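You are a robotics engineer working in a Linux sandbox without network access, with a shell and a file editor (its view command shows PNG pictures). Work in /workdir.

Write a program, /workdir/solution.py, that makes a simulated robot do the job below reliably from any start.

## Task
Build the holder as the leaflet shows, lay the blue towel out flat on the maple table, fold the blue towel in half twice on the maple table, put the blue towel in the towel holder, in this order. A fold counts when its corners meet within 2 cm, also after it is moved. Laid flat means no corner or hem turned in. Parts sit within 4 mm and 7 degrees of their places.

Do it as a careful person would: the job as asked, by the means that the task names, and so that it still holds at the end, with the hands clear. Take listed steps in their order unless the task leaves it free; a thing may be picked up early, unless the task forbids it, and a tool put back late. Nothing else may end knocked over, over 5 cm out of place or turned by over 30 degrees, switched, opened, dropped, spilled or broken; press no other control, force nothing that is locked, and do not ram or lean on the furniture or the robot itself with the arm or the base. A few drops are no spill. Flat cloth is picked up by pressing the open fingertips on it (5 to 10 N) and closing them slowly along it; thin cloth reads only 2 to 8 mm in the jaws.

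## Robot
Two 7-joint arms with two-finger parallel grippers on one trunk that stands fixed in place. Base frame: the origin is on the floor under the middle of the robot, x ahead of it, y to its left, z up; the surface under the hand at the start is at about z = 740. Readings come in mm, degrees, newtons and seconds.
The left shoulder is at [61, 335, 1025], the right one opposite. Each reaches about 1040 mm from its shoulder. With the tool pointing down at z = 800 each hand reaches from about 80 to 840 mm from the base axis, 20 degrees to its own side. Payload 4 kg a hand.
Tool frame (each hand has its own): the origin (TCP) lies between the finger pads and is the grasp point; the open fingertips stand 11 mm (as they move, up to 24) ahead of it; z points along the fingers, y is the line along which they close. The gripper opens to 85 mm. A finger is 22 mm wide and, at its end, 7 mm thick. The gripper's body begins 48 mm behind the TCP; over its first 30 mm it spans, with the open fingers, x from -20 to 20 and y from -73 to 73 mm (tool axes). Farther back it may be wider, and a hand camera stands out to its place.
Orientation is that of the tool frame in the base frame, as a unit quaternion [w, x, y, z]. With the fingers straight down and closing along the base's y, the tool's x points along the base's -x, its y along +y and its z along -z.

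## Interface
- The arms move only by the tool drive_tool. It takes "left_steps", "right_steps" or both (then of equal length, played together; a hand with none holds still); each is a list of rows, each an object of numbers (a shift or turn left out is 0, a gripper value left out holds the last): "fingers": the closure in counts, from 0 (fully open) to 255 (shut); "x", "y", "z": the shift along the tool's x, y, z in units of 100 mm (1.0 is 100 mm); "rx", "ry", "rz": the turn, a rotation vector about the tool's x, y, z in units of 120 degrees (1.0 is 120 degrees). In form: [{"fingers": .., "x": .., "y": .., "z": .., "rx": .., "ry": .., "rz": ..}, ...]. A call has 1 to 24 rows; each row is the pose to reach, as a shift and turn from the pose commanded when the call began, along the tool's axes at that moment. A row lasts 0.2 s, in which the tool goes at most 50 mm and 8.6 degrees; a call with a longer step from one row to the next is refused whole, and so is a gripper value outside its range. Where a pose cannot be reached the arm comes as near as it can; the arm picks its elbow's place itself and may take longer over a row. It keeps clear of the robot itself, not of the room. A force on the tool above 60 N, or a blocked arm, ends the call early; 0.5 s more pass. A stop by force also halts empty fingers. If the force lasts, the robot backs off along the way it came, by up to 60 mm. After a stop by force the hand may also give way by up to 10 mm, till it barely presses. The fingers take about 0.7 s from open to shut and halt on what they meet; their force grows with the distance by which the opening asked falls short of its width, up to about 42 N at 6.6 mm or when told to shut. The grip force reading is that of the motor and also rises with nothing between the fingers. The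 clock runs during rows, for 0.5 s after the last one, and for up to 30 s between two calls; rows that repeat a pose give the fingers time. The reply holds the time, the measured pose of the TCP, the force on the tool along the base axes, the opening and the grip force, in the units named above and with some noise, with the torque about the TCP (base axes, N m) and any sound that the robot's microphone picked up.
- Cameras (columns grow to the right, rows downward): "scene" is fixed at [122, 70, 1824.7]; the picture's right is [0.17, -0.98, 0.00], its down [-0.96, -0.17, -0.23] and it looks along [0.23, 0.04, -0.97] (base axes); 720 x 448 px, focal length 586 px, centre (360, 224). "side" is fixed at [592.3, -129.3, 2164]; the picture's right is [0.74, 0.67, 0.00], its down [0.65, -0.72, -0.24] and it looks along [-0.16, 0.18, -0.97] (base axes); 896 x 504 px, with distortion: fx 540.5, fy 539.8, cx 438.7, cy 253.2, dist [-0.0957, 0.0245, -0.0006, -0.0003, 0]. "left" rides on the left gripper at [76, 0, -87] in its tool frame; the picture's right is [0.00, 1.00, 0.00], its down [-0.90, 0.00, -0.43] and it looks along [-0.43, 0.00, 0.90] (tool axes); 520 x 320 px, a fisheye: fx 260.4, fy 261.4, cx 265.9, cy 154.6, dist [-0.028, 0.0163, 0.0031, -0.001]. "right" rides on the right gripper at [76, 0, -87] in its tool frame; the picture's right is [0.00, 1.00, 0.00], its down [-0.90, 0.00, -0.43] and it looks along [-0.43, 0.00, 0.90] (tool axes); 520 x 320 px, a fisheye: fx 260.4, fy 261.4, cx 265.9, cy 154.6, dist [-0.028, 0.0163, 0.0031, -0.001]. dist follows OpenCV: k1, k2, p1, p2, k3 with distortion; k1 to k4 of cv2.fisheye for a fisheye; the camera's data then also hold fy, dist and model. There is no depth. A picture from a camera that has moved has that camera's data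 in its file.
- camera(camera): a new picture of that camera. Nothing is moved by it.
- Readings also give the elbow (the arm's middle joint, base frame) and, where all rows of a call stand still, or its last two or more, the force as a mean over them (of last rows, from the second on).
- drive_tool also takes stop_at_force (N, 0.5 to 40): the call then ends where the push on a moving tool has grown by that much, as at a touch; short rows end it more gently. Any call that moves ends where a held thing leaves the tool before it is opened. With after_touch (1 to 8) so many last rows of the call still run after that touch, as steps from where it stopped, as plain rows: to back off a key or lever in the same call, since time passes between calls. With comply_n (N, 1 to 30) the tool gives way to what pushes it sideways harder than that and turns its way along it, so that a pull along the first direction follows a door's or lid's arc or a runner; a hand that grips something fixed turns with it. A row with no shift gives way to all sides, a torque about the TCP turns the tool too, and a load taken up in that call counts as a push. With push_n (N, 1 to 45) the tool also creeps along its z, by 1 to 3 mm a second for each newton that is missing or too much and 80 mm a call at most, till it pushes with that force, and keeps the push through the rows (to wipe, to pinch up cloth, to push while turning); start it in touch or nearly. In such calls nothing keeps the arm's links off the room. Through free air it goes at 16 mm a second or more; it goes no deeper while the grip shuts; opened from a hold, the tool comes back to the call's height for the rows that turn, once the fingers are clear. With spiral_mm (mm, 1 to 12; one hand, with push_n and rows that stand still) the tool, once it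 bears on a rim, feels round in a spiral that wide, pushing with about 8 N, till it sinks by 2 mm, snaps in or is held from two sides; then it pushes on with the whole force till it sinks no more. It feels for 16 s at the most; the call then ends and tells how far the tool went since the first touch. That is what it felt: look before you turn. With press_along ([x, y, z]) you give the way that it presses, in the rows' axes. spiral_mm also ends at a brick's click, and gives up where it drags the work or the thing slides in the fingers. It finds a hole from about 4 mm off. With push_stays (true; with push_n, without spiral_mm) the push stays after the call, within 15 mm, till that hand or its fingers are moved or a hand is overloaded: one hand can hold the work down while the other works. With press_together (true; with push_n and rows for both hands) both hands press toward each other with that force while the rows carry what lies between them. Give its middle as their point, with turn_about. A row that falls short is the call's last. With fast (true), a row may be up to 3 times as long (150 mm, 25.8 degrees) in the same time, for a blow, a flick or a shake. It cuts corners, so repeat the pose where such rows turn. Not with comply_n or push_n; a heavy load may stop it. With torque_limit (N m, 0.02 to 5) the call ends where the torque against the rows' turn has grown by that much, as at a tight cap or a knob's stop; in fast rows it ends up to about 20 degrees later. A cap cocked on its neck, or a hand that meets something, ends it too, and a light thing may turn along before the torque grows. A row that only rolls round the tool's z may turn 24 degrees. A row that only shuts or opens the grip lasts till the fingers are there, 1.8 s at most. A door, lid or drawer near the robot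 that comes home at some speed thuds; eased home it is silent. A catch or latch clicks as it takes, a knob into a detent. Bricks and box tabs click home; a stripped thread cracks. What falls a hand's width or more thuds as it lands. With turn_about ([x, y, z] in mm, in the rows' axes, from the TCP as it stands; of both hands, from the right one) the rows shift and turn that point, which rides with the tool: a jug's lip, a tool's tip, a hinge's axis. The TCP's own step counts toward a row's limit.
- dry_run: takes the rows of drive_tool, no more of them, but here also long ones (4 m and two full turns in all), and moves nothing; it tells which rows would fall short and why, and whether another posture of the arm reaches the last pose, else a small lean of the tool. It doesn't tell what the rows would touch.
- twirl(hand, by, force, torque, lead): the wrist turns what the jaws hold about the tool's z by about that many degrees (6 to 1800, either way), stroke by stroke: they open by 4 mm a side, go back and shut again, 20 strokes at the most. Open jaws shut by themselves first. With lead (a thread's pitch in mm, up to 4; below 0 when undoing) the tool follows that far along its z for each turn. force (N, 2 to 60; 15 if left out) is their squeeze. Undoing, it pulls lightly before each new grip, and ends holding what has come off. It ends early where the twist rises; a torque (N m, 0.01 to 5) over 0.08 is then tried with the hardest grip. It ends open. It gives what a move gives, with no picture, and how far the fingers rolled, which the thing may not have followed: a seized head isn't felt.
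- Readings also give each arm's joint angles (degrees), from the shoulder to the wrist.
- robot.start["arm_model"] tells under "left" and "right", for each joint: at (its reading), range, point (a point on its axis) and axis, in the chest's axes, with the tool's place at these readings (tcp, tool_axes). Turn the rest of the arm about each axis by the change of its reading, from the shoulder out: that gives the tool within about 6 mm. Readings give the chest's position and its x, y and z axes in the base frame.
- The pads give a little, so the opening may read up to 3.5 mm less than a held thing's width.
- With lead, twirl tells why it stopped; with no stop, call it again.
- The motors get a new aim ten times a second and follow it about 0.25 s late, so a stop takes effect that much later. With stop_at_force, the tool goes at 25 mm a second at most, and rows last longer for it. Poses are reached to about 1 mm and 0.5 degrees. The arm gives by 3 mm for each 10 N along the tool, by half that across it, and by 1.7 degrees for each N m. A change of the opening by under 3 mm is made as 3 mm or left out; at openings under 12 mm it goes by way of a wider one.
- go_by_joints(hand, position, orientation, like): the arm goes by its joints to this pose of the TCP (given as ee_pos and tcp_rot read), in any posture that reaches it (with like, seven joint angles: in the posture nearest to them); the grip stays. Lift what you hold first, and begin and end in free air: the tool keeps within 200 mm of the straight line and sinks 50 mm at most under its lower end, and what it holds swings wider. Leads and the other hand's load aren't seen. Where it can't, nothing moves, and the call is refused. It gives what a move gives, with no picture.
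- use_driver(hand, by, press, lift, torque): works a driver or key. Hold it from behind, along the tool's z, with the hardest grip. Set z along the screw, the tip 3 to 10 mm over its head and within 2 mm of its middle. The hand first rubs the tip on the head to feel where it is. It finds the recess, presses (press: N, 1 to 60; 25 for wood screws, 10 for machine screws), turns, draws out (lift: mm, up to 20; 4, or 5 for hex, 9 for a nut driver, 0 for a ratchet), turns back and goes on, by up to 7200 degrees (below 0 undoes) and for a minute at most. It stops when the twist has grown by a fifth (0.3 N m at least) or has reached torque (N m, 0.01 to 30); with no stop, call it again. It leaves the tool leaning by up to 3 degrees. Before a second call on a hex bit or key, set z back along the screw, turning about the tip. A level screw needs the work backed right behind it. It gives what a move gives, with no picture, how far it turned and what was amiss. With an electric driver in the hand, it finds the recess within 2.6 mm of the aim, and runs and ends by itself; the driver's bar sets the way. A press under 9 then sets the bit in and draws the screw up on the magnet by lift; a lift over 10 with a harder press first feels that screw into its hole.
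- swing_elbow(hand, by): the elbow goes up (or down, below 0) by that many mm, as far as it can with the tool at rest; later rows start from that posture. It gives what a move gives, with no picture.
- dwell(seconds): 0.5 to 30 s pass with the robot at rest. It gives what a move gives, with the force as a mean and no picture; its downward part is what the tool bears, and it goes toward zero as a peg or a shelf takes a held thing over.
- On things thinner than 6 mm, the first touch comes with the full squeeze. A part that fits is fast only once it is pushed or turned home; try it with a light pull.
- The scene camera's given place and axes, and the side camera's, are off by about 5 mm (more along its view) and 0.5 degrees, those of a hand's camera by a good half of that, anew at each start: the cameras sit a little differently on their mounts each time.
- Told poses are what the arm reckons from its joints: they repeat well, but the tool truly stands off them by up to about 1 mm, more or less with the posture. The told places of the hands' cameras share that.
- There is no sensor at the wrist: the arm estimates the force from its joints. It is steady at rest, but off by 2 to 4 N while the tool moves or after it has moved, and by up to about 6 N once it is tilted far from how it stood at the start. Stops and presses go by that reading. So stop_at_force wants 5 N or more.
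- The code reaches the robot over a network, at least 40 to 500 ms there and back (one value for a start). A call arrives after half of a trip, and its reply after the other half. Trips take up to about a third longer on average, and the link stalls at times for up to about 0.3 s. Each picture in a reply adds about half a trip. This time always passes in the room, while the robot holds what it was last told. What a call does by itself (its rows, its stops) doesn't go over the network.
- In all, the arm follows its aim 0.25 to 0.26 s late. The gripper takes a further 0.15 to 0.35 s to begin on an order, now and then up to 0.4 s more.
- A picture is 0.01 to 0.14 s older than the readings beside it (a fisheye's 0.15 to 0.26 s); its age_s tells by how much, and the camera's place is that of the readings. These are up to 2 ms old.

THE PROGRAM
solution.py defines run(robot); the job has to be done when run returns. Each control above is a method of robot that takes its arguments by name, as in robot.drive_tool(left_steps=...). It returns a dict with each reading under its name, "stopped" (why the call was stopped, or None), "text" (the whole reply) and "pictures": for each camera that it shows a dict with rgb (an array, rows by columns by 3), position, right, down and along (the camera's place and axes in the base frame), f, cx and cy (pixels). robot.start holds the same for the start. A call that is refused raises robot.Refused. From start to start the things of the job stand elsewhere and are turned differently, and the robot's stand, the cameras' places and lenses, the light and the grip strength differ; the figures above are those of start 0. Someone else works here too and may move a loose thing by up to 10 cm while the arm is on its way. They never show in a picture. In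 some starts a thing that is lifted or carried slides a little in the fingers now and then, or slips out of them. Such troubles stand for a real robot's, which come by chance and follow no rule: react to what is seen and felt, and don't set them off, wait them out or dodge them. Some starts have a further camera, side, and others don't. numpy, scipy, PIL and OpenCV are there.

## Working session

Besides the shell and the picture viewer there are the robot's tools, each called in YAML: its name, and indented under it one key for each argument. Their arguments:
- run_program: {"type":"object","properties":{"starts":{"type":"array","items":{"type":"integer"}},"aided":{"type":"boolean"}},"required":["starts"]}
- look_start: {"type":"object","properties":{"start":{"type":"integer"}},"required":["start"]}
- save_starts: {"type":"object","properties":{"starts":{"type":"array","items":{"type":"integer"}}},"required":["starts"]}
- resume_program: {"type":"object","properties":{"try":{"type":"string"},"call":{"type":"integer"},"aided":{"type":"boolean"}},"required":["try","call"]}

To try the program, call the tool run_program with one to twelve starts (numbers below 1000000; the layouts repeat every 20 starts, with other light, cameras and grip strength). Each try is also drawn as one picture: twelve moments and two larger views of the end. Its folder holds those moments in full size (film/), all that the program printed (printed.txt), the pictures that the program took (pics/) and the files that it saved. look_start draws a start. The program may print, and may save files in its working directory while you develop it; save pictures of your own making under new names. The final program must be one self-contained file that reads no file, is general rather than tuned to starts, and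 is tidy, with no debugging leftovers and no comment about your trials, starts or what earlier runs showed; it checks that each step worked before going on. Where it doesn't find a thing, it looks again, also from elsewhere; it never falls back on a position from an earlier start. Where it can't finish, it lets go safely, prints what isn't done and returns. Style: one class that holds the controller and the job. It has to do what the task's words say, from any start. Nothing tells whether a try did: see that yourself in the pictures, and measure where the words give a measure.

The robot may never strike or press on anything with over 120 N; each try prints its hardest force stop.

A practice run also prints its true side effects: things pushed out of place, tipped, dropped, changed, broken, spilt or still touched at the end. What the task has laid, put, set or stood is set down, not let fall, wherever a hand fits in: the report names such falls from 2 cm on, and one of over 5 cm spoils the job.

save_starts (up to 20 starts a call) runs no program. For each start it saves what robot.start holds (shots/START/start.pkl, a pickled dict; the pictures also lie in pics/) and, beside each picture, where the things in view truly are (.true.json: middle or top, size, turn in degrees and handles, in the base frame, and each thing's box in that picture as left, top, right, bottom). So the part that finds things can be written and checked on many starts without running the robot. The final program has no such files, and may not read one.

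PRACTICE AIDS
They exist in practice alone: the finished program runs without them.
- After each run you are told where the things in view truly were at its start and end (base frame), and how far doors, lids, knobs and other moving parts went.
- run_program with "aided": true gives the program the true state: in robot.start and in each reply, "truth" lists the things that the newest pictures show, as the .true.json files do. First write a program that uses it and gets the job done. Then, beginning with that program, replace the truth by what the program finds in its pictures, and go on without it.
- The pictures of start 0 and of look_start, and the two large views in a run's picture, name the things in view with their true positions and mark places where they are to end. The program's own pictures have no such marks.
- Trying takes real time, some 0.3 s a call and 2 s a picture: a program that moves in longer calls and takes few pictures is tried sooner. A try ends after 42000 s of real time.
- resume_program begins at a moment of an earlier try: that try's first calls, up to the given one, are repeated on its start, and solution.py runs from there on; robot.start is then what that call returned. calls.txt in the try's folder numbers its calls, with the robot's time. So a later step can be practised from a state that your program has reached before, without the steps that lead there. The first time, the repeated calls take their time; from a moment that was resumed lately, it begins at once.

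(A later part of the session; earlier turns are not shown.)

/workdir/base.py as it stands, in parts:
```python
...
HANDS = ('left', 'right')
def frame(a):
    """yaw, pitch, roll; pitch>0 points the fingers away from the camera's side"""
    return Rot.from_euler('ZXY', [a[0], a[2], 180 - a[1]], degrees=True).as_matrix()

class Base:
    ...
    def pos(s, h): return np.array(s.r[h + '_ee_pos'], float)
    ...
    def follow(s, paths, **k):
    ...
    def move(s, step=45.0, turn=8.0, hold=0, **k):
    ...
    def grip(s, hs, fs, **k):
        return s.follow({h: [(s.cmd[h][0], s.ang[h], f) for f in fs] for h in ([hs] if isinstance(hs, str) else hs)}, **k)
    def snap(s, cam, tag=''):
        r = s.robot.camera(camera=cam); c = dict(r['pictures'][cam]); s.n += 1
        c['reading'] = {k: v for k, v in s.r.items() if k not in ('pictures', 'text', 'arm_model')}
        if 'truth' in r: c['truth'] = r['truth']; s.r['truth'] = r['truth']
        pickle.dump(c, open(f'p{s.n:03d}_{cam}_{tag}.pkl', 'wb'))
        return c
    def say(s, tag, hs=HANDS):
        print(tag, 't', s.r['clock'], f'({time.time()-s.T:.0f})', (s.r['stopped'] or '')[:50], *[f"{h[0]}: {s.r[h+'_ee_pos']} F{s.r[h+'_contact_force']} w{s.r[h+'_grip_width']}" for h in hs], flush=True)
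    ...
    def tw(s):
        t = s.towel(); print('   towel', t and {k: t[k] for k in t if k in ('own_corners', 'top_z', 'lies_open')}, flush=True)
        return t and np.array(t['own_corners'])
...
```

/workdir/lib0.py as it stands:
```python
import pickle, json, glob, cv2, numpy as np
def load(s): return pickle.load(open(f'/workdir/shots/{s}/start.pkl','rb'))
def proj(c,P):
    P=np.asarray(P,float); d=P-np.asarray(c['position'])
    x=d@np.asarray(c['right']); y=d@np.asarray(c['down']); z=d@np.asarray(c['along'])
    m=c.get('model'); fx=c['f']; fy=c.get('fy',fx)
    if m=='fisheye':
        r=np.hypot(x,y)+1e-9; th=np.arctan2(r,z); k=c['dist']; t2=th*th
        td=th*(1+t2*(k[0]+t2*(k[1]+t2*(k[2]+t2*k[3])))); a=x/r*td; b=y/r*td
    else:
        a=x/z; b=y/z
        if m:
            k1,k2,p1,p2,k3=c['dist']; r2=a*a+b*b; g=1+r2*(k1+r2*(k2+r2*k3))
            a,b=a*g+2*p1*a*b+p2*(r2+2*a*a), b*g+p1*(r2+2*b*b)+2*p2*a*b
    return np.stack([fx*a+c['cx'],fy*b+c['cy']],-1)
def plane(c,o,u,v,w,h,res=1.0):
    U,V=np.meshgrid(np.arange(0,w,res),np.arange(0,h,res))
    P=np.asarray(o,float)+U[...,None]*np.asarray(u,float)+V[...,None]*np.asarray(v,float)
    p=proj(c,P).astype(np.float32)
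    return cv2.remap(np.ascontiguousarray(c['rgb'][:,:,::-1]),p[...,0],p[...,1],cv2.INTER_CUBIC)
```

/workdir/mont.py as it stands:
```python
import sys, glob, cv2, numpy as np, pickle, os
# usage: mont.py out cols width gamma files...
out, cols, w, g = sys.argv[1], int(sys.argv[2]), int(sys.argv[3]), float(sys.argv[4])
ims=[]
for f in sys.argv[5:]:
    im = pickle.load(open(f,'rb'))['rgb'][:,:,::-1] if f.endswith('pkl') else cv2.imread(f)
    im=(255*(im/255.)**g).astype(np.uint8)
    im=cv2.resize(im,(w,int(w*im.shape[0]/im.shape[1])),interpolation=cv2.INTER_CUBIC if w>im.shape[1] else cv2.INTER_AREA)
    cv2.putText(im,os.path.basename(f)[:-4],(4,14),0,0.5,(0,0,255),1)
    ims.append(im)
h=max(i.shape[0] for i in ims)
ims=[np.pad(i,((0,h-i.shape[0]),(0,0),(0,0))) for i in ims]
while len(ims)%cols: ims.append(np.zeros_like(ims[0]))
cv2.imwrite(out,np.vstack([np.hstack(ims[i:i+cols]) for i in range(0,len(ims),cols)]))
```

resume_program:
  try: "006_start0"
  call: 9
  aided: true

```text
start 0: the program ran to its end; ended at 40 s after 12 calls; force stops 0; side effects: dish towel is still touched; picture: runs/007_start0/film.png
truly, at the start (base frame, mm): towel holder middle [388.0, -211.0, 749.0], turned -78.0 degrees; side slat middle [363.0, 501.0, 782.0], turned -94.0 degrees; side slat middle [360.0, 461.0, 782.0], turned -94.0 degrees; cross slat middle [357.0, 422.0, 786.0], turned -94.0 degrees; blue towel middle [382.0, 136.0, 761.0], its own corners [[458.0, 46.0, 741.0], [402.0, 133.0, 741.0], [352.0, 297.0, 741.0], [470.0, 141.0, 741.0]], 27% lying open; maple table top [585.0, 120.0, 740.0], turned -90.0 degrees; towel holder top [370.0, -214.0, 759.0], turned -78.0 degrees; towel holder leaflet middle [696.0, 138.0, 873.0], turned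 -88.0 degrees; slat board middle [360.0, 461.0, 754.0], turned -94.0 degrees
truly, at the end (base frame, mm): towel holder middle [388.0, -211.0, 749.0], turned -78.0 degrees; side slat middle [363.0, 501.0, 782.0], turned -94.0 degrees; side slat middle [360.0, 461.0, 782.0], turned -94.0 degrees; cross slat middle [357.0, 422.0, 786.0], turned -94.0 degrees; blue towel middle [399.0, 145.0, 979.0], its own corners [[458.0, 52.0, 802.0], [403.0, 156.0, 779.0], [390.0, 208.0, 1132.0], [400.0, 57.0, 1157.0]], 9% lying open; maple table top [585.0, 120.0, 740.0], turned -90.0 degrees; towel holder top [370.0, -214.0, 759.0], turned -78.0 degrees
a t 23.2 (24)  l: [399.7, 200.0, 1199.6] F[0.7, 0.9, -1.4] w1.5 r: [400.1, -49.9, 1020.9] F[1.9, -1.9, -0.8] w85.1
   towel {'top_z': 1187.0, 'own_corners': [[424.0, 228.0, 741.0], [375.0, 217.0, 800.0], [382.0, 183.0, 1164.0], [398.0, 149.0, 986.0]], 'lies_open': 0.12}
a t 26.8 (40)  l: [399.6, 200.0, 1199.7] F[-0.5, 0.7, -1.2] w1.5 r: [397.7, 79.2, 1016.6] F[2.0, -3.1, -2.1] w85.1
   towel {'top_z': 1187.0, 'own_corners': [[426.0, 230.0, 741.0], [376.0, 220.0, 800.0], [381.0, 183.0, 1163.0], [392.0, 151.0, 984.0]], 'lies_open': 0.12}
a t 28.5 (48)  l: [399.6, 199.9, 1199.6] F[-0.7, 0.6, -1.0] w1.5 r: [392.7, 151.1, 996.4] F[1.0, -1.6, -2.6] w85.1
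g t 36.7 (76)  l: [399.6, 200.0, 1199.6] F[-0.5, 0.7, -1.1] w1.5 r: [392.3, 151.2, 996.9] F[0.8, -1.6, -2.8] w1.9
   towel {'top_z': 1187.0, 'own_corners': [[424.0, 228.0, 742.0], [399.0, 233.0, 801.0], [382.0, 183.0, 1162.0], [392.0, 153.0, 983.0]], 'lies_open': 0.11}
a t 39.0 (87)  l: [399.6, 229.9, 1170.3] F[0.0, -2.8, -0.5] w1.5 r: [400.1, 59.7, 1170.7] F[2.3, -0.8, -1.3] w1.9
   towel {'top_z': 1184.0, 'own_corners': [[466.0, 39.0, 806.0], [410.0, 183.0, 778.0], [390.0, 208.0, 1132.0], [400.0, 58.0, 1157.0]], 'lies_open': 0.1}
```

```bash
cd /workdir; python3 mont.py v/a.png 3 600 0.8 runs/007_start0/p00*pkl; tail -1 runs/007_start0/calls.txt
```

```text
21 39.4 s camera
```

View /workdir/v/a.png

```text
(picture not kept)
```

```bash
cd /workdir; ls runs; cat runs/007_start0/calls.txt | tail -4; cat > e6.py <<'E'
def run(robot):
    b = Base(robot); print(b.ang)
    b.move(left=([400,245,1170],-250),right=([400,50,1170],(-90,-60,0)),step=10); b.say('a'); b.snap('scene'); b.tw()
    b.move(left=([560,235,1150],(-250,0,0)),right=([560,40,1150],(-90,-60,0)),step=25); b.say('a'); b.snap('scene'); b.tw()
    b.move(left=([400,235,950],),right=([400,40,950],(-90,-40,0)),step=25); b.say('a'); b.snap('scene'); b.tw()
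    b.move(left=([300,235,850],(-250,0,20)),right=([300,40,850],(-90,-20,-20)),step=25); b.say('a')
    b.move(left=([200,235,790],(-250,0,30)),right=([200,40,790],(-90,-10,-30)),step=25); b.say('a'); b.snap('side'); b.tw()
    b.grip(HANDS,[120])
    b.move(left=([200,235,860],),right=([200,40,860],)); b.say('a')
    b.move(left=([400,450,1000],-180),right=([420,-250,1000],-90)); b.say('a')
    b.snap('scene');b.snap('side'); b.tw()
    b.move(left=([400,140,1000],(-180,-20),0)); b.say('a')
    b.snap('left')
E
cat base.py e6.py > solution.py; python3 -c "
from base import *
print(frame([-250,0,30])[:,2], frame([-90,-10,-30])[:,2])"
```

```text
002_start0
003_start0
004_start0
005_start0
006_start0
007_start0
18 36.9 s camera
19 39.0 s drive_tool
20 39.2 s camera
21 39.4 s camera
[-0.46984631 -0.17101007 -0.8660254 ] [-0.49240388  0.17364818 -0.85286853]
```

resume_program:
  try: "007_start0"
  call: 19
  aided: true

```text
start 0: the program ran to its end; ended at 61 s after 16 calls; force stops 0; side effects: dish towel is still touched; picture: runs/008_start0/film.png
truly, at the start (base frame, mm): towel holder middle [388.0, -211.0, 749.0], turned -78.0 degrees; side slat middle [363.0, 501.0, 782.0], turned -94.0 degrees; side slat middle [360.0, 461.0, 782.0], turned -94.0 degrees; cross slat middle [357.0, 422.0, 786.0], turned -94.0 degrees; blue towel middle [382.0, 136.0, 761.0], its own corners [[458.0, 46.0, 741.0], [402.0, 133.0, 741.0], [352.0, 297.0, 741.0], [470.0, 141.0, 741.0]], 27% lying open; maple table top [585.0, 120.0, 740.0], turned -90.0 degrees; towel holder top [370.0, -214.0, 759.0], turned -78.0 degrees; towel holder leaflet middle [696.0, 138.0, 873.0], turned -88.0 degrees; slat board middle [360.0, 461.0, 754.0], turned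 -94.0 degrees
truly, at the end (base frame, mm): towel holder middle [388.0, -211.0, 749.0], turned -78.0 degrees; side slat middle [363.0, 501.0, 782.0], turned -94.0 degrees; side slat middle [360.0, 461.0, 782.0], turned -94.0 degrees; cross slat middle [357.0, 422.0, 786.0], turned -94.0 degrees; blue towel middle [342.0, 155.0, 742.0], its own corners [[534.0, 25.0, 745.0], [532.0, 199.0, 752.0], [161.0, 207.0, 759.0], [143.0, 46.0, 741.0]], 78% lying open; maple table top [585.0, 120.0, 740.0], turned -90.0 degrees; towel holder top [370.0, -214.0, 759.0], turned -78.0 degrees; towel holder leaflet middle [696.0, 138.0, 873.0], turned -88.0 degrees; slat board middle [360.0, 461.0, 754.0], turned -94.0 degrees
04698040e-02])}
a t 40.1 (5)  l: [400.3, 244.1, 1170.5] F[0.1, -4.3, 0.0] w1.5 r: [399.8, 51.2, 1169.5] F[1.9, 2.2, -1.9] w1.9
   towel {'top_z': 1174.0, 'own_corners': [[359.0, 46.0, 790.0], [438.0, 180.0, 779.0], [394.0, 222.0, 1131.0], [400.0, 54.0, 1161.0]], 'lies_open': 0.09}
a t 42.5 (18)  l: [559.8, 233.1, 1149.9] F[-1.4, -4.3, 0.0] w1.5 r: [560.2, 40.9, 1148.7] F[1.4, 2.0, -1.6] w1.9
   towel {'top_z': 1154.0, 'own_corners': [[565.0, 14.0, 768.0], [604.0, 175.0, 759.0], [554.0, 211.0, 1110.0], [560.0, 44.0, 1141.0]], 'lies_open': 0.09}
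a t 45.6 (34)  l: [400.0, 234.7, 950.4] F[0.7, -3.8, -0.5] w1.5 r: [399.3, 42.3, 950.0] F[2.6, 2.1, -0.2] w1.9
   towel {'top_z': 948.0, 'own_corners': [[548.0, 19.0, 741.0], [591.0, 171.0, 741.0], [396.0, 212.0, 909.0], [399.0, 42.0, 941.0]], 'lies_open': 0.37}
   SHORT right 3.0099833886584695 0.6108698025694399 [40.0, 34.3, 3.2, 108.2, -41.9, 48.7, 80.4] ['left_grip_width: 1.5', 'left_finger_force: 41.7', 'right_grip_width: 1.9', 'right_finger_force: 42.1']
a t 47.8 (48)  l: [300.6, 234.6, 850.8] F[-1.0, -5.0, -1.9] w1.5 r: [299.9, 42.9, 850.8] F[0.0, 3.7, -0.4] w1.9
a t 49.5 (59)  l: [200.5, 235.9, 791.1] F[0.2, -7.0, -1.7] w1.5 r: [200.6, 41.6, 790.4] F[-0.8, 5.3, 0.3] w1.5
   towel {'top_z': 784.0, 'own_corners': [[539.0, 27.0, 745.0], [533.0, 199.0, 752.0], [190.0, 211.0, 759.0], [196.0, 37.0, 784.0]], 'lies_open': 0.74}
   SHORT right 3.0659419433511803 1.3701376805355916 [47.5, 42.7, 1.1, 110.6, -42.3, 48.1, 74.9] ['left_grip_width: 45.5', 'left_finger_force: 0.0', 'right_grip_width: 45.1', 'right_finger_force: 0.0']
   SHORT right 5.465345368775881 0.3114945948077365 [48.6, 33.9, 2.8, 108.9, -36.5, 57.5, 66.9] ['left_grip_width: 45.5', 'left_finger_force: 0.0', 'right_grip_width: 45.1', 'right_finger_force: 0.0']
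a t 53.8 (86)  l: [200.1, 236.6, 860.8] F[-1.3, -1.2, -1.5] w45.5 r: [198.7, 34.7, 859.7] F[-0.7, -1.2, -0.6] w45.1
   SHORT right 2.5099800796022254 0.34382556702948297 [28.4, 11.4, 19.7, 103.6, -4.4, 65.8, 82.7] ['left_grip_width: 45.5', 'left_finger_force: 0.0', 'right_grip_width: 45.1', 'right_finger_force: 0.1']
a t 57.4 (103)  l: [400.5, 450.7, 1000.4] F[-1.5, -1.3, -0.3] w45.5 r: [420.2, -250.1, 997.5] F[1.9, -0.1, -0.4] w45.1
   towel {'top_z': 759.0, 'own_corners': [[534.0, 25.0, 745.0], [532.0, 199.0, 752.0], [161.0, 207.0, 759.0], [143.0, 46.0, 741.0]], 'lies_open': 0.78}
a t 60.8 (122)  l: [400.1, 142.0, 1000.1] F[0.5, -0.2, -1.0] w85.1 r: [420.3, -250.2, 997.6] F[1.9, 0.0, -0.1] w45.1
```

```bash
cd /workdir; python3 mont.py v/a.png 3 600 0.8 runs/008_start0/p00*pkl; tail -1 runs/008_start0/calls.txt
```

```text
35 61.0 s camera
```

View /workdir/v/a.png

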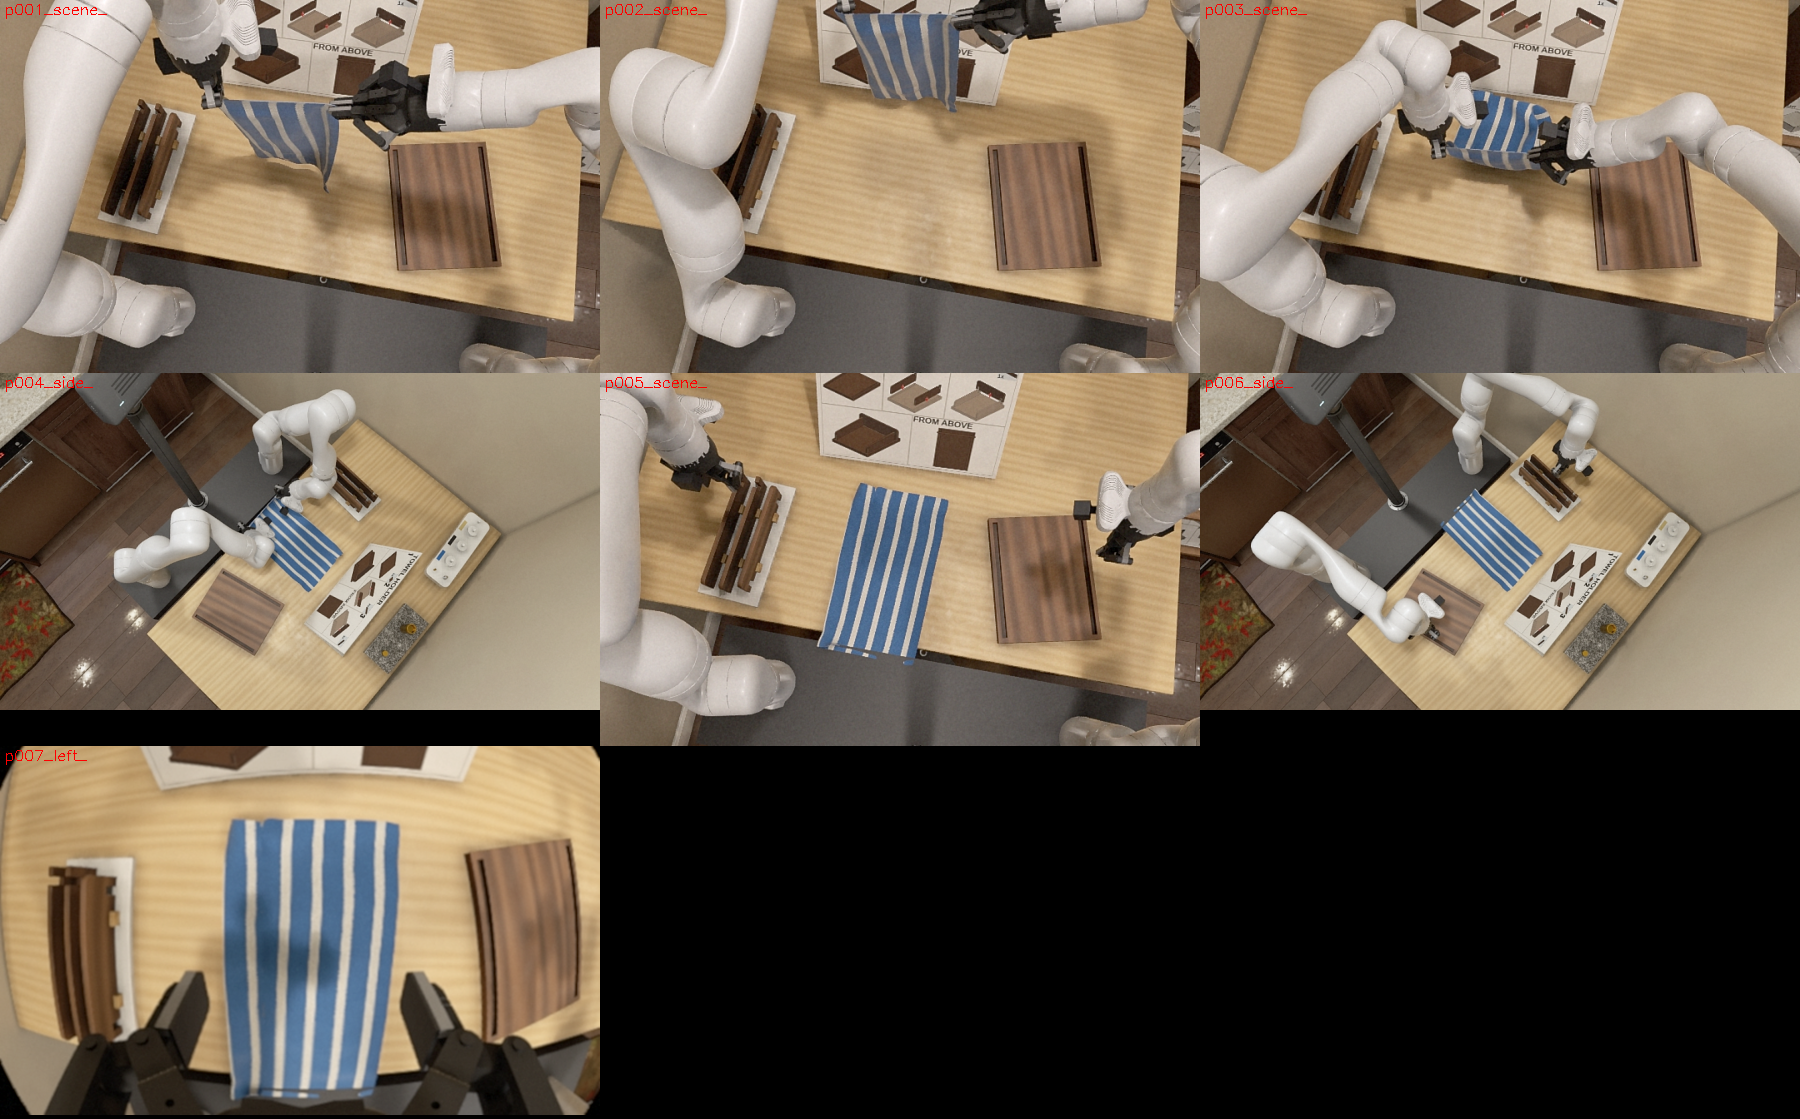

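```bash
cd /workdir; cat >> lib0.py <<'E'
def L(run,n): return pickle.load(open(glob.glob(f'/workdir/runs/{run:03d}_*/p{n:03d}*')[0],'rb'))
def top(c,x0=100,x1=650,y0=-150,y1=450,z=742,res=1.0,marks=True):
    im=plane(c,[x1,y1,z],[0,-1,0],[-1,0,0],y1-y0,x1-x0,res)
    if marks:
        for x in range(int(np.ceil(x0/50))*50,x1,50):
            cv2.putText(im,str(x),(0,int((x1-x)/res)+4),0,0.35,(0,0,255))
            for y in range(int(np.ceil(y0/50))*50,y1,50): cv2.circle(im,(int((y1-y)/res),int((x1-x)/res)),1,(0,0,255),-1)
        for y in range(int(np.ceil(y0/50))*50,y1,50): cv2.putText(im,str(y),(int((y1-y)/res)-10,10),0,0.35,(0,0,255))
        for t in c.get('truth',[]):
            if t['name']=='blue towel':
                for i,k in enumerate(t['own_corners']):
                    p=(int((y1-k[1])/res),int((x1-k[0])/res)); cv2.circle(im,p,4,(0,255,0),1); cv2.putText(im,f'{i}:{k[2]-740:.0f}',(p[0]+5,p[1]),0,0.4,(0,255,0))
    return im
E
python3 -c "
from lib0 import *
cv2.imwrite('v/a.png',np.hstack([top(L(8,n),100,620,-30,300,res=0.6) for n in (7,5,6)]))
"
```

```text
(no output)
```

View /workdir/v/a.png

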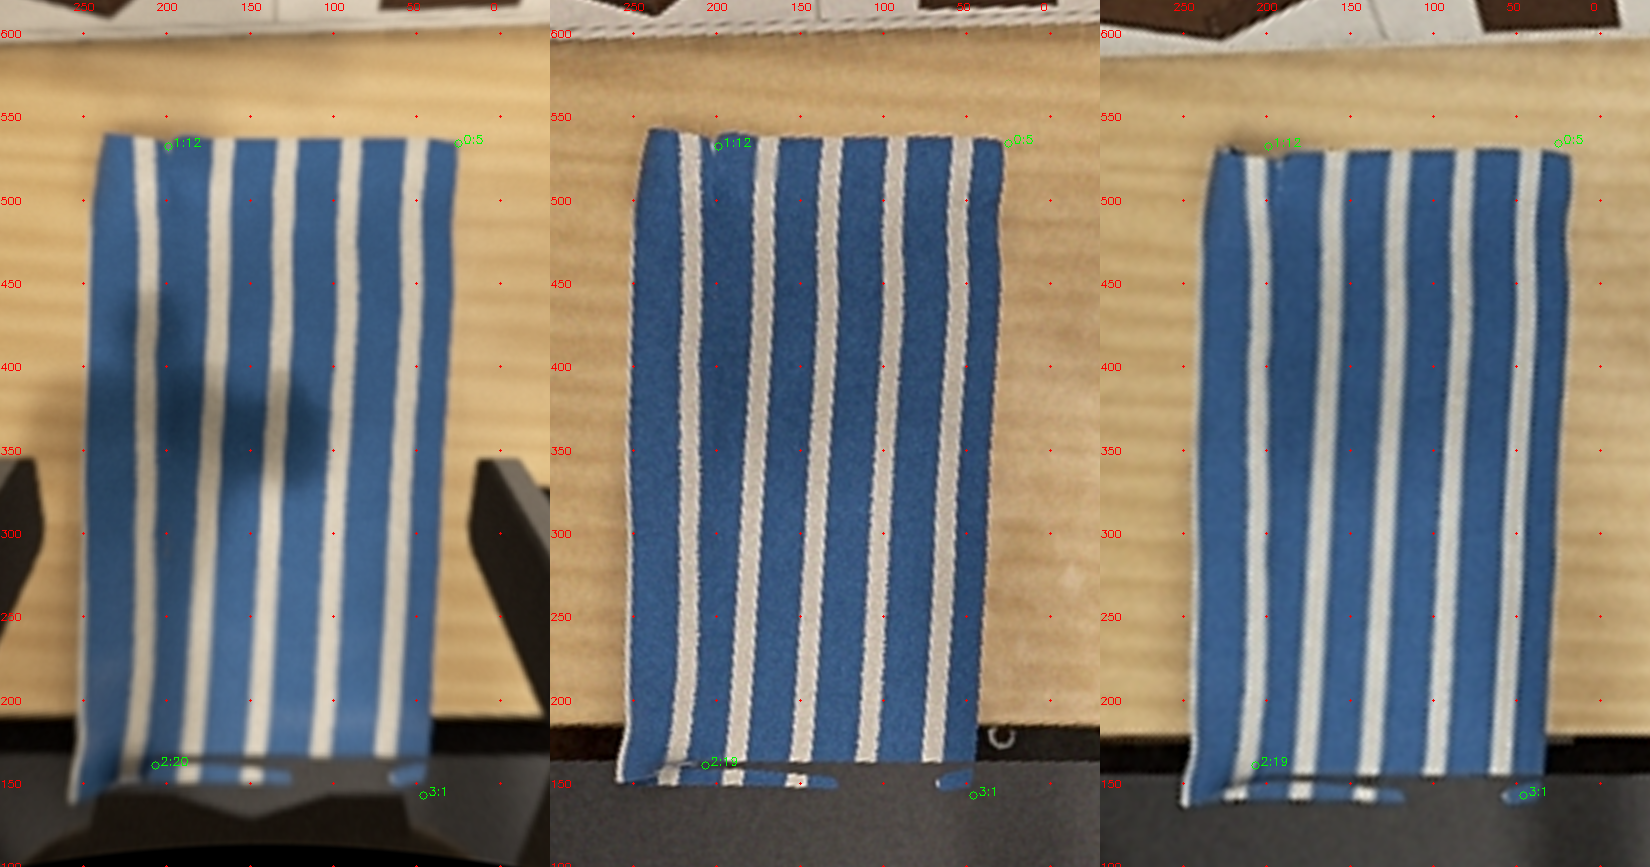

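```bash
cd /workdir; cat >> base.py <<'E'
    def pin(s, goals, w, push=7, n=10, ff=True):
        """goals: hand -> (x, y, angles)"""
        f0 = 255 * (1 - w / 85)
        s.move(**{h: ([g[0], g[1], 790], g[2], f0) for h, g in goals.items()}, hold=1)
        s.move(**{h: ([g[0], g[1], 743 + ext(w)], g[2], f0) for h, g in goals.items()}, step=25)
        s.grip(list(goals), [f0] * 3, push_n=push); s.say('  press', list(goals))
        P = {h: [(s.cmd[h][0] + [0, 0, (ext(v) - ext(w)) * ff], s.ang[h], 255 * (1 - v / 85)) for v in np.linspace(w, 0, n + 1)[1:]] for h in goals}
        s.follow(P, push_n=push); s.say('  shut', list(goals))

def ext(w): return 24 - 57 * (np.cos(np.radians(6)) - np.sqrt(1 - (w / 114 - 0.1045) ** 2))
E
cat > e7.py <<'E'
def run(robot):
    b = Base(robot)
    b.move(left=([400,450,1000],-180),right=([420,0,900],-90))
    h='right'
    hem=lambda x: 25+(534-x)*21/391
    for tag,x,d,yaw,w in [('along70',490,14,-90,70),('along45',400,14,-90,45),('perp60',330,38,-180,60),('perpoff',440,12,-180,60)]:
        y=hem(x)+d
        b.pin({h:(x,y,yaw)},w); b.snap(h,tag)
        p=b.pos(h)
        b.move(right=(p+[0,0,50],),step=25); b.say(tag,[h]); b.snap(h,tag); b.tw()
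        b.move(right=(p+[0,0,1],),step=25)
        b.follow({h:[(p+[0,0,1+ext(v)-24],b.ang[h],255*(1-v/85)) for v in np.linspace(0,w,7)[1:]]}); b.say('  open',[h])
        b.move(right=(p+[0,0,70],)); b.snap(h,tag); b.tw()
E
cat base.py e7.py > solution.py
```

```text
(no output)
```

resume_program:
  try: "008_start0"
  call: 31
  aided: true

```text
start 0: the program ran to its end; ended at 134 s after 45 calls; force stops 0; side effects: none; picture: runs/009_start0/film.png
truly, at the start (base frame, mm): towel holder middle [388.0, -211.0, 749.0], turned -78.0 degrees; side slat middle [363.0, 501.0, 782.0], turned -94.0 degrees; side slat middle [360.0, 461.0, 782.0], turned -94.0 degrees; cross slat middle [357.0, 422.0, 786.0], turned -94.0 degrees; blue towel middle [382.0, 136.0, 761.0], its own corners [[458.0, 46.0, 741.0], [402.0, 133.0, 741.0], [352.0, 297.0, 741.0], [470.0, 141.0, 741.0]], 27% lying open; maple table top [585.0, 120.0, 740.0], turned -90.0 degrees; towel holder top [370.0, -214.0, 759.0], turned -78.0 degrees; towel holder leaflet middle [696.0, 138.0, 873.0], turned -88.0 degrees; slat board middle [360.0, 461.0, 754.0], turned -94.0 degrees
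truly, at the end (base frame, mm): towel holder middle [388.0, -211.0, 749.0], turned -78.0 degrees; side slat middle [363.0, 501.0, 782.0], turned -94.0 degrees; side slat middle [360.0, 461.0, 782.0], turned -94.0 degrees; cross slat middle [357.0, 422.0, 786.0], turned -94.0 degrees; blue towel middle [379.0, 96.0, 745.0], its own corners [[525.0, -35.0, 741.0], [559.0, 140.0, 743.0], [195.0, 113.0, 763.0], [253.0, -43.0, 741.0]], 66% lying open; maple table top [585.0, 120.0, 740.0], turned -90.0 degrees; towel holder top [370.0, -214.0, 759.0], turned -78.0 degrees; slat board middle [360.0, 461.0, 754.0], turned -94.0 degrees; towel holder leaflet middle [696.0, 138.0, 873.0], turned -88.0 degrees
'top_z': 772.0, 'own_corners': [[517.0, 14.0, 741.0], [555.0, 182.0, 744.0], [187.0, 175.0, 760.0], [188.0, 13.0, 741.0]], 'lies_open': 0.73}
  press t 82.2 (116)  r: [400.8, 46.6, 763.1] F[0.8, -1.6, 8.6] w45.1
  shut t 91.8 (185)  r: [399.7, 47.5, 765.4] F[-0.5, -0.4, 6.0] w3.0
   SHORT right 2.6305892875931653 0.2685911727467899 [55.6, 41.8, 12.6, 92.5, -11.5, 46.8, 51.7] ['left_grip_width: 45.5', 'left_finger_force: 0.1', 'right_grip_width: 3.0', 'right_finger_force: 5.6']
along45 t 93.2 (196)  r: [400.1, 46.5, 813.0] F[0.3, 0.1, -0.2] w3.0
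   towel {'top_z': 804.0, 'own_corners': [[540.0, 2.0, 741.0], [555.0, 181.0, 743.0], [203.0, 154.0, 760.0], [227.0, -8.0, 741.0]], 'lies_open': 0.71}
  open t 97.3 (219)  r: [399.6, 47.2, 763.3] F[1.3, 1.6, -0.3] w45.5
   towel {'top_z': 762.0, 'own_corners': [[540.0, 5.0, 741.0], [556.0, 182.0, 743.0], [202.0, 155.0, 761.0], [219.0, -6.0, 741.0]], 'lies_open': 0.72}
  press t 104.3 (238)  r: [330.5, 74.3, 759.8] F[0.6, -0.2, 7.8] w61.0
  shut t 107.4 (254)  r: [331.0, 75.4, 765.2] F[-0.1, 0.9, 7.7] w1.9
   SHORT right 4.411349000022583 0.11459152082899422 [78.6, 43.6, 36.1, 97.6, -32.2, 49.6, -28.4] ['left_grip_width: 45.5', 'left_finger_force: 0.1', 'right_grip_width: 1.9', 'right_finger_force: 41.8']
perp60 t 108.7 (265)  r: [329.9, 74.2, 811.1] F[1.4, -0.3, -1.2] w1.9
   towel {'top_z': 803.0, 'own_corners': [[556.0, 5.0, 741.0], [552.0, 186.0, 743.0], [198.0, 104.0, 767.0], [276.0, -10.0, 741.0]], 'lies_open': 0.63}
  open t 112.8 (293)  r: [331.1, 75.0, 760.5] F[-0.4, 0.8, -0.4] w60.3
   towel {'top_z': 765.0, 'own_corners': [[556.0, 6.0, 741.0], [552.0, 186.0, 743.0], [195.0, 108.0, 763.0], [252.0, -27.0, 741.0]], 'lies_open': 0.68}
  press t 118.3 (309)  r: [440.5, 42.5, 759.8] F[-2.3, -0.9, 8.3] w60.7
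  shut t 126.2 (361)  r: [441.5, 44.5, 766.4] F[0.3, 1.5, 7.0] w6.3
   SHORT right 6.558963332722636 0.229182812475579 [64.2, 47.8, 34.9, 87.6, -31.3, 54.7, -19.9] ['left_grip_width: 45.5', 'left_finger_force: 0.0', 'right_grip_width: 1.9', 'right_finger_force: 41.3']
perpoff t 128.0 (375)  r: [440.4, 41.1, 810.9] F[0.1, 0.0, -0.1] w1.9
   towel {'top_z': 798.0, 'own_corners': [[514.0, -32.0, 741.0], [558.0, 138.0, 743.0], [194.0, 113.0, 763.0], [253.0, -43.0, 741.0]], 'lies_open': 0.63}
  open t 132.2 (401)  r: [441.2, 44.6, 762.9] F[0.5, -0.2, -0.2] w60.7
   towel {'top_z': 763.0, 'own_corners': [[525.0, -35.0, 741.0], [559.0, 140.0, 743.0], [195.0, 113.0, 763.0], [253.0, -43.0, 741.0]], 'lies_open': 0.66}
```

```bash
cd /workdir; python3 mont.py v/a.png 3 520 0.8 runs/009_start0/p0*pkl; tail -1 runs/009_start0/calls.txt
```

```text
76 133.7 s camera
```

View /workdir/v/a.png

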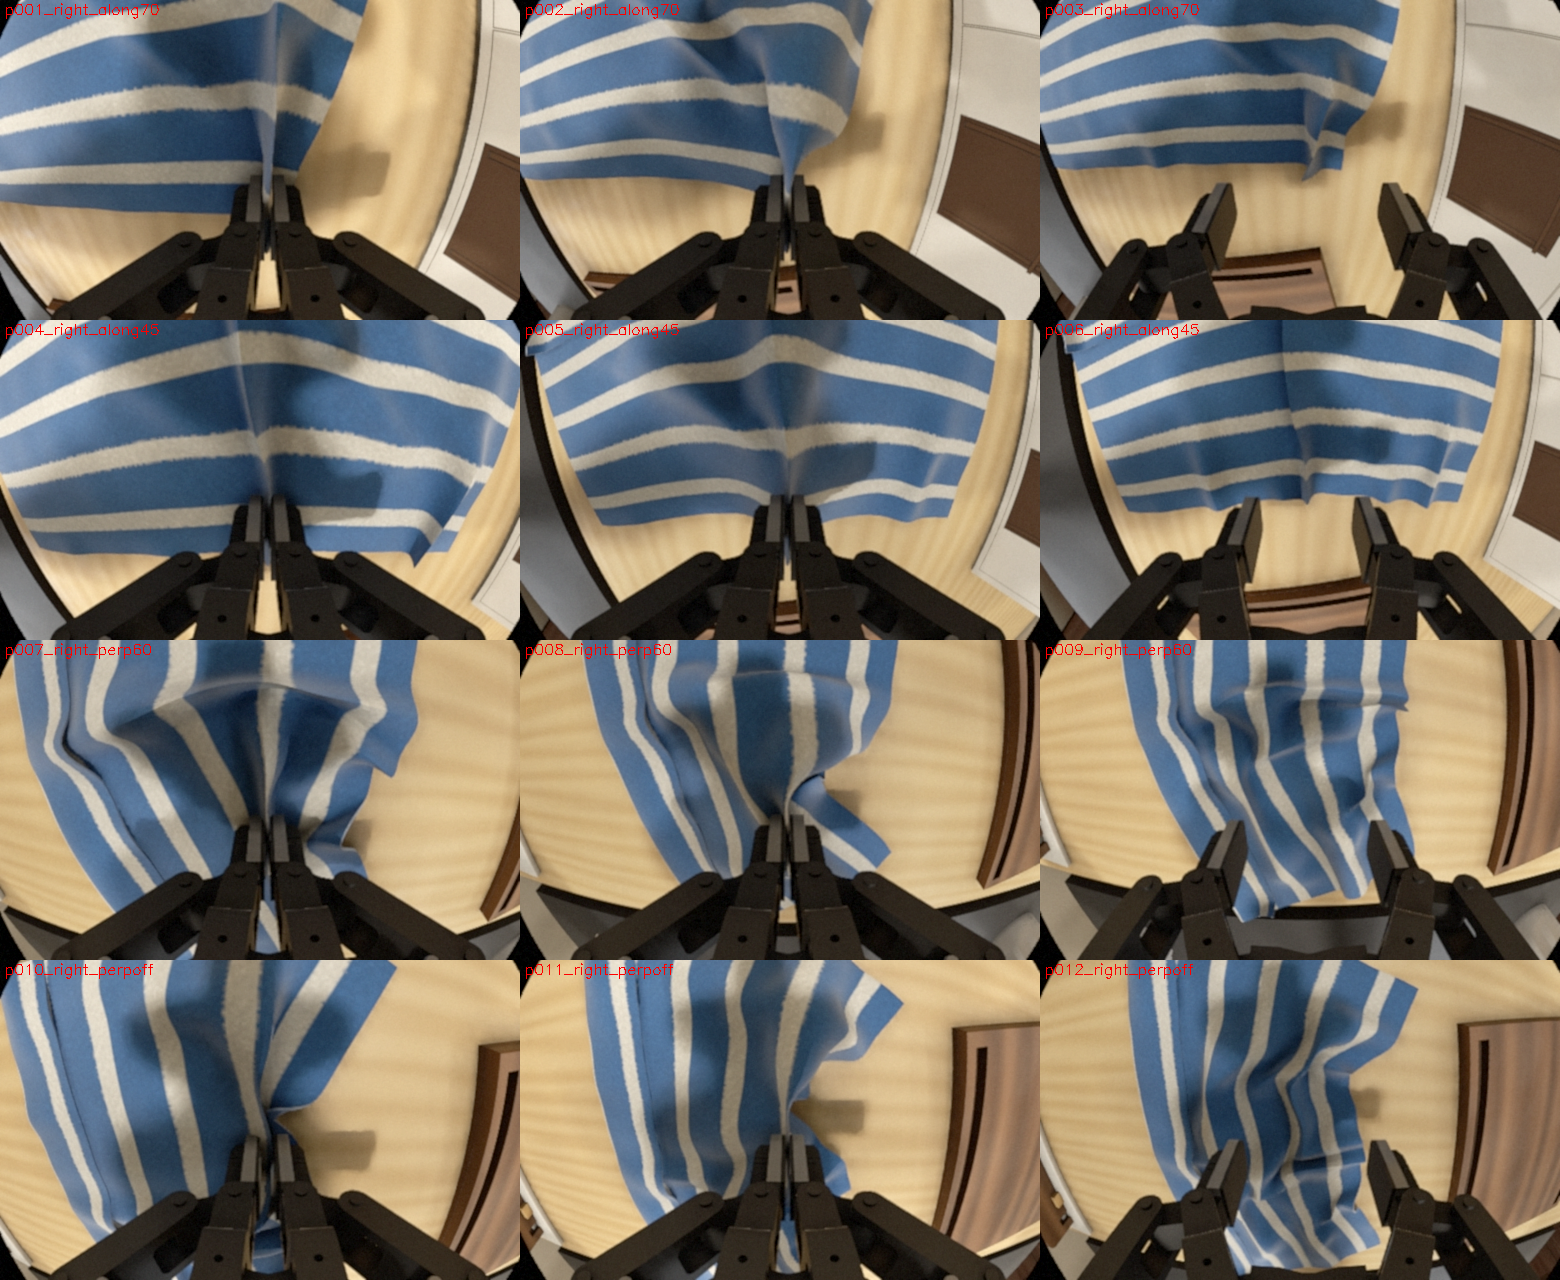

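```bash
cd /workdir; head -9 runs/009_start0/printed.txt | cut -c1-220; sed -n 31,45p runs/009_start0/calls.txt
```

```text
  press t 64.8 (31)  r: [491.0, 41.5, 757.3] F[-1.2, -2.1, 7.2] w70.7
  shut t 69.9 (60)  r: [490.4, 41.3, 765.3] F[0.0, -0.5, 8.0] w2.2
   SHORT right 2.908607914449773 0.19850818081258792 [47.5, 48.2, 12.6, 78.3, -11.5, 54.6, 57.5] ['left_grip_width: 45.5', 'left_finger_force: 0.0', 'right_grip_width: 2.2', 'right_finger_force: 41.8']
along70 t 71.2 (71)  r: [490.3, 41.1, 812.4] F[0.7, 0.2, -1.4] w2.2
   towel {'top_z': 819.0, 'own_corners': [[498.0, 23.0, 774.0], [553.0, 182.0, 749.0], [187.0, 175.0, 760.0], [188.0, 13.0, 741.0]], 'lies_open': 0.7}
  open t 75.3 (97)  r: [490.7, 41.2, 758.3] F[-0.5, 0.1, 0.6] w70.7
   towel {'top_z': 772.0, 'own_corners': [[517.0, 14.0, 741.0], [555.0, 182.0, 744.0], [187.0, 175.0, 760.0], [188.0, 13.0, 741.0]], 'lies_open': 0.73}
  press t 82.2 (116)  r: [400.8, 46.6, 763.1] F[0.8, -1.6, 8.6] w45.1
  shut t 91.8 (185)  r: [399.7, 47.5, 765.4] F[-0.5, -0.4, 6.0] w3.0
31 57.4 s drive_tool
32 60.0 s drive_tool
33 62.4 s drive_tool
34 63.5 s drive_tool
35 64.8 s drive_tool
36 69.9 s drive_tool
37 70.1 s camera
38 71.2 s drive_tool
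39 71.5 s camera
40 72.6 s drive_tool
41 75.3 s drive_tool
42 77.1 s drive_tool
43 77.3 s camera
44 79.6 s drive_tool
45 80.8 s drive_tool
```

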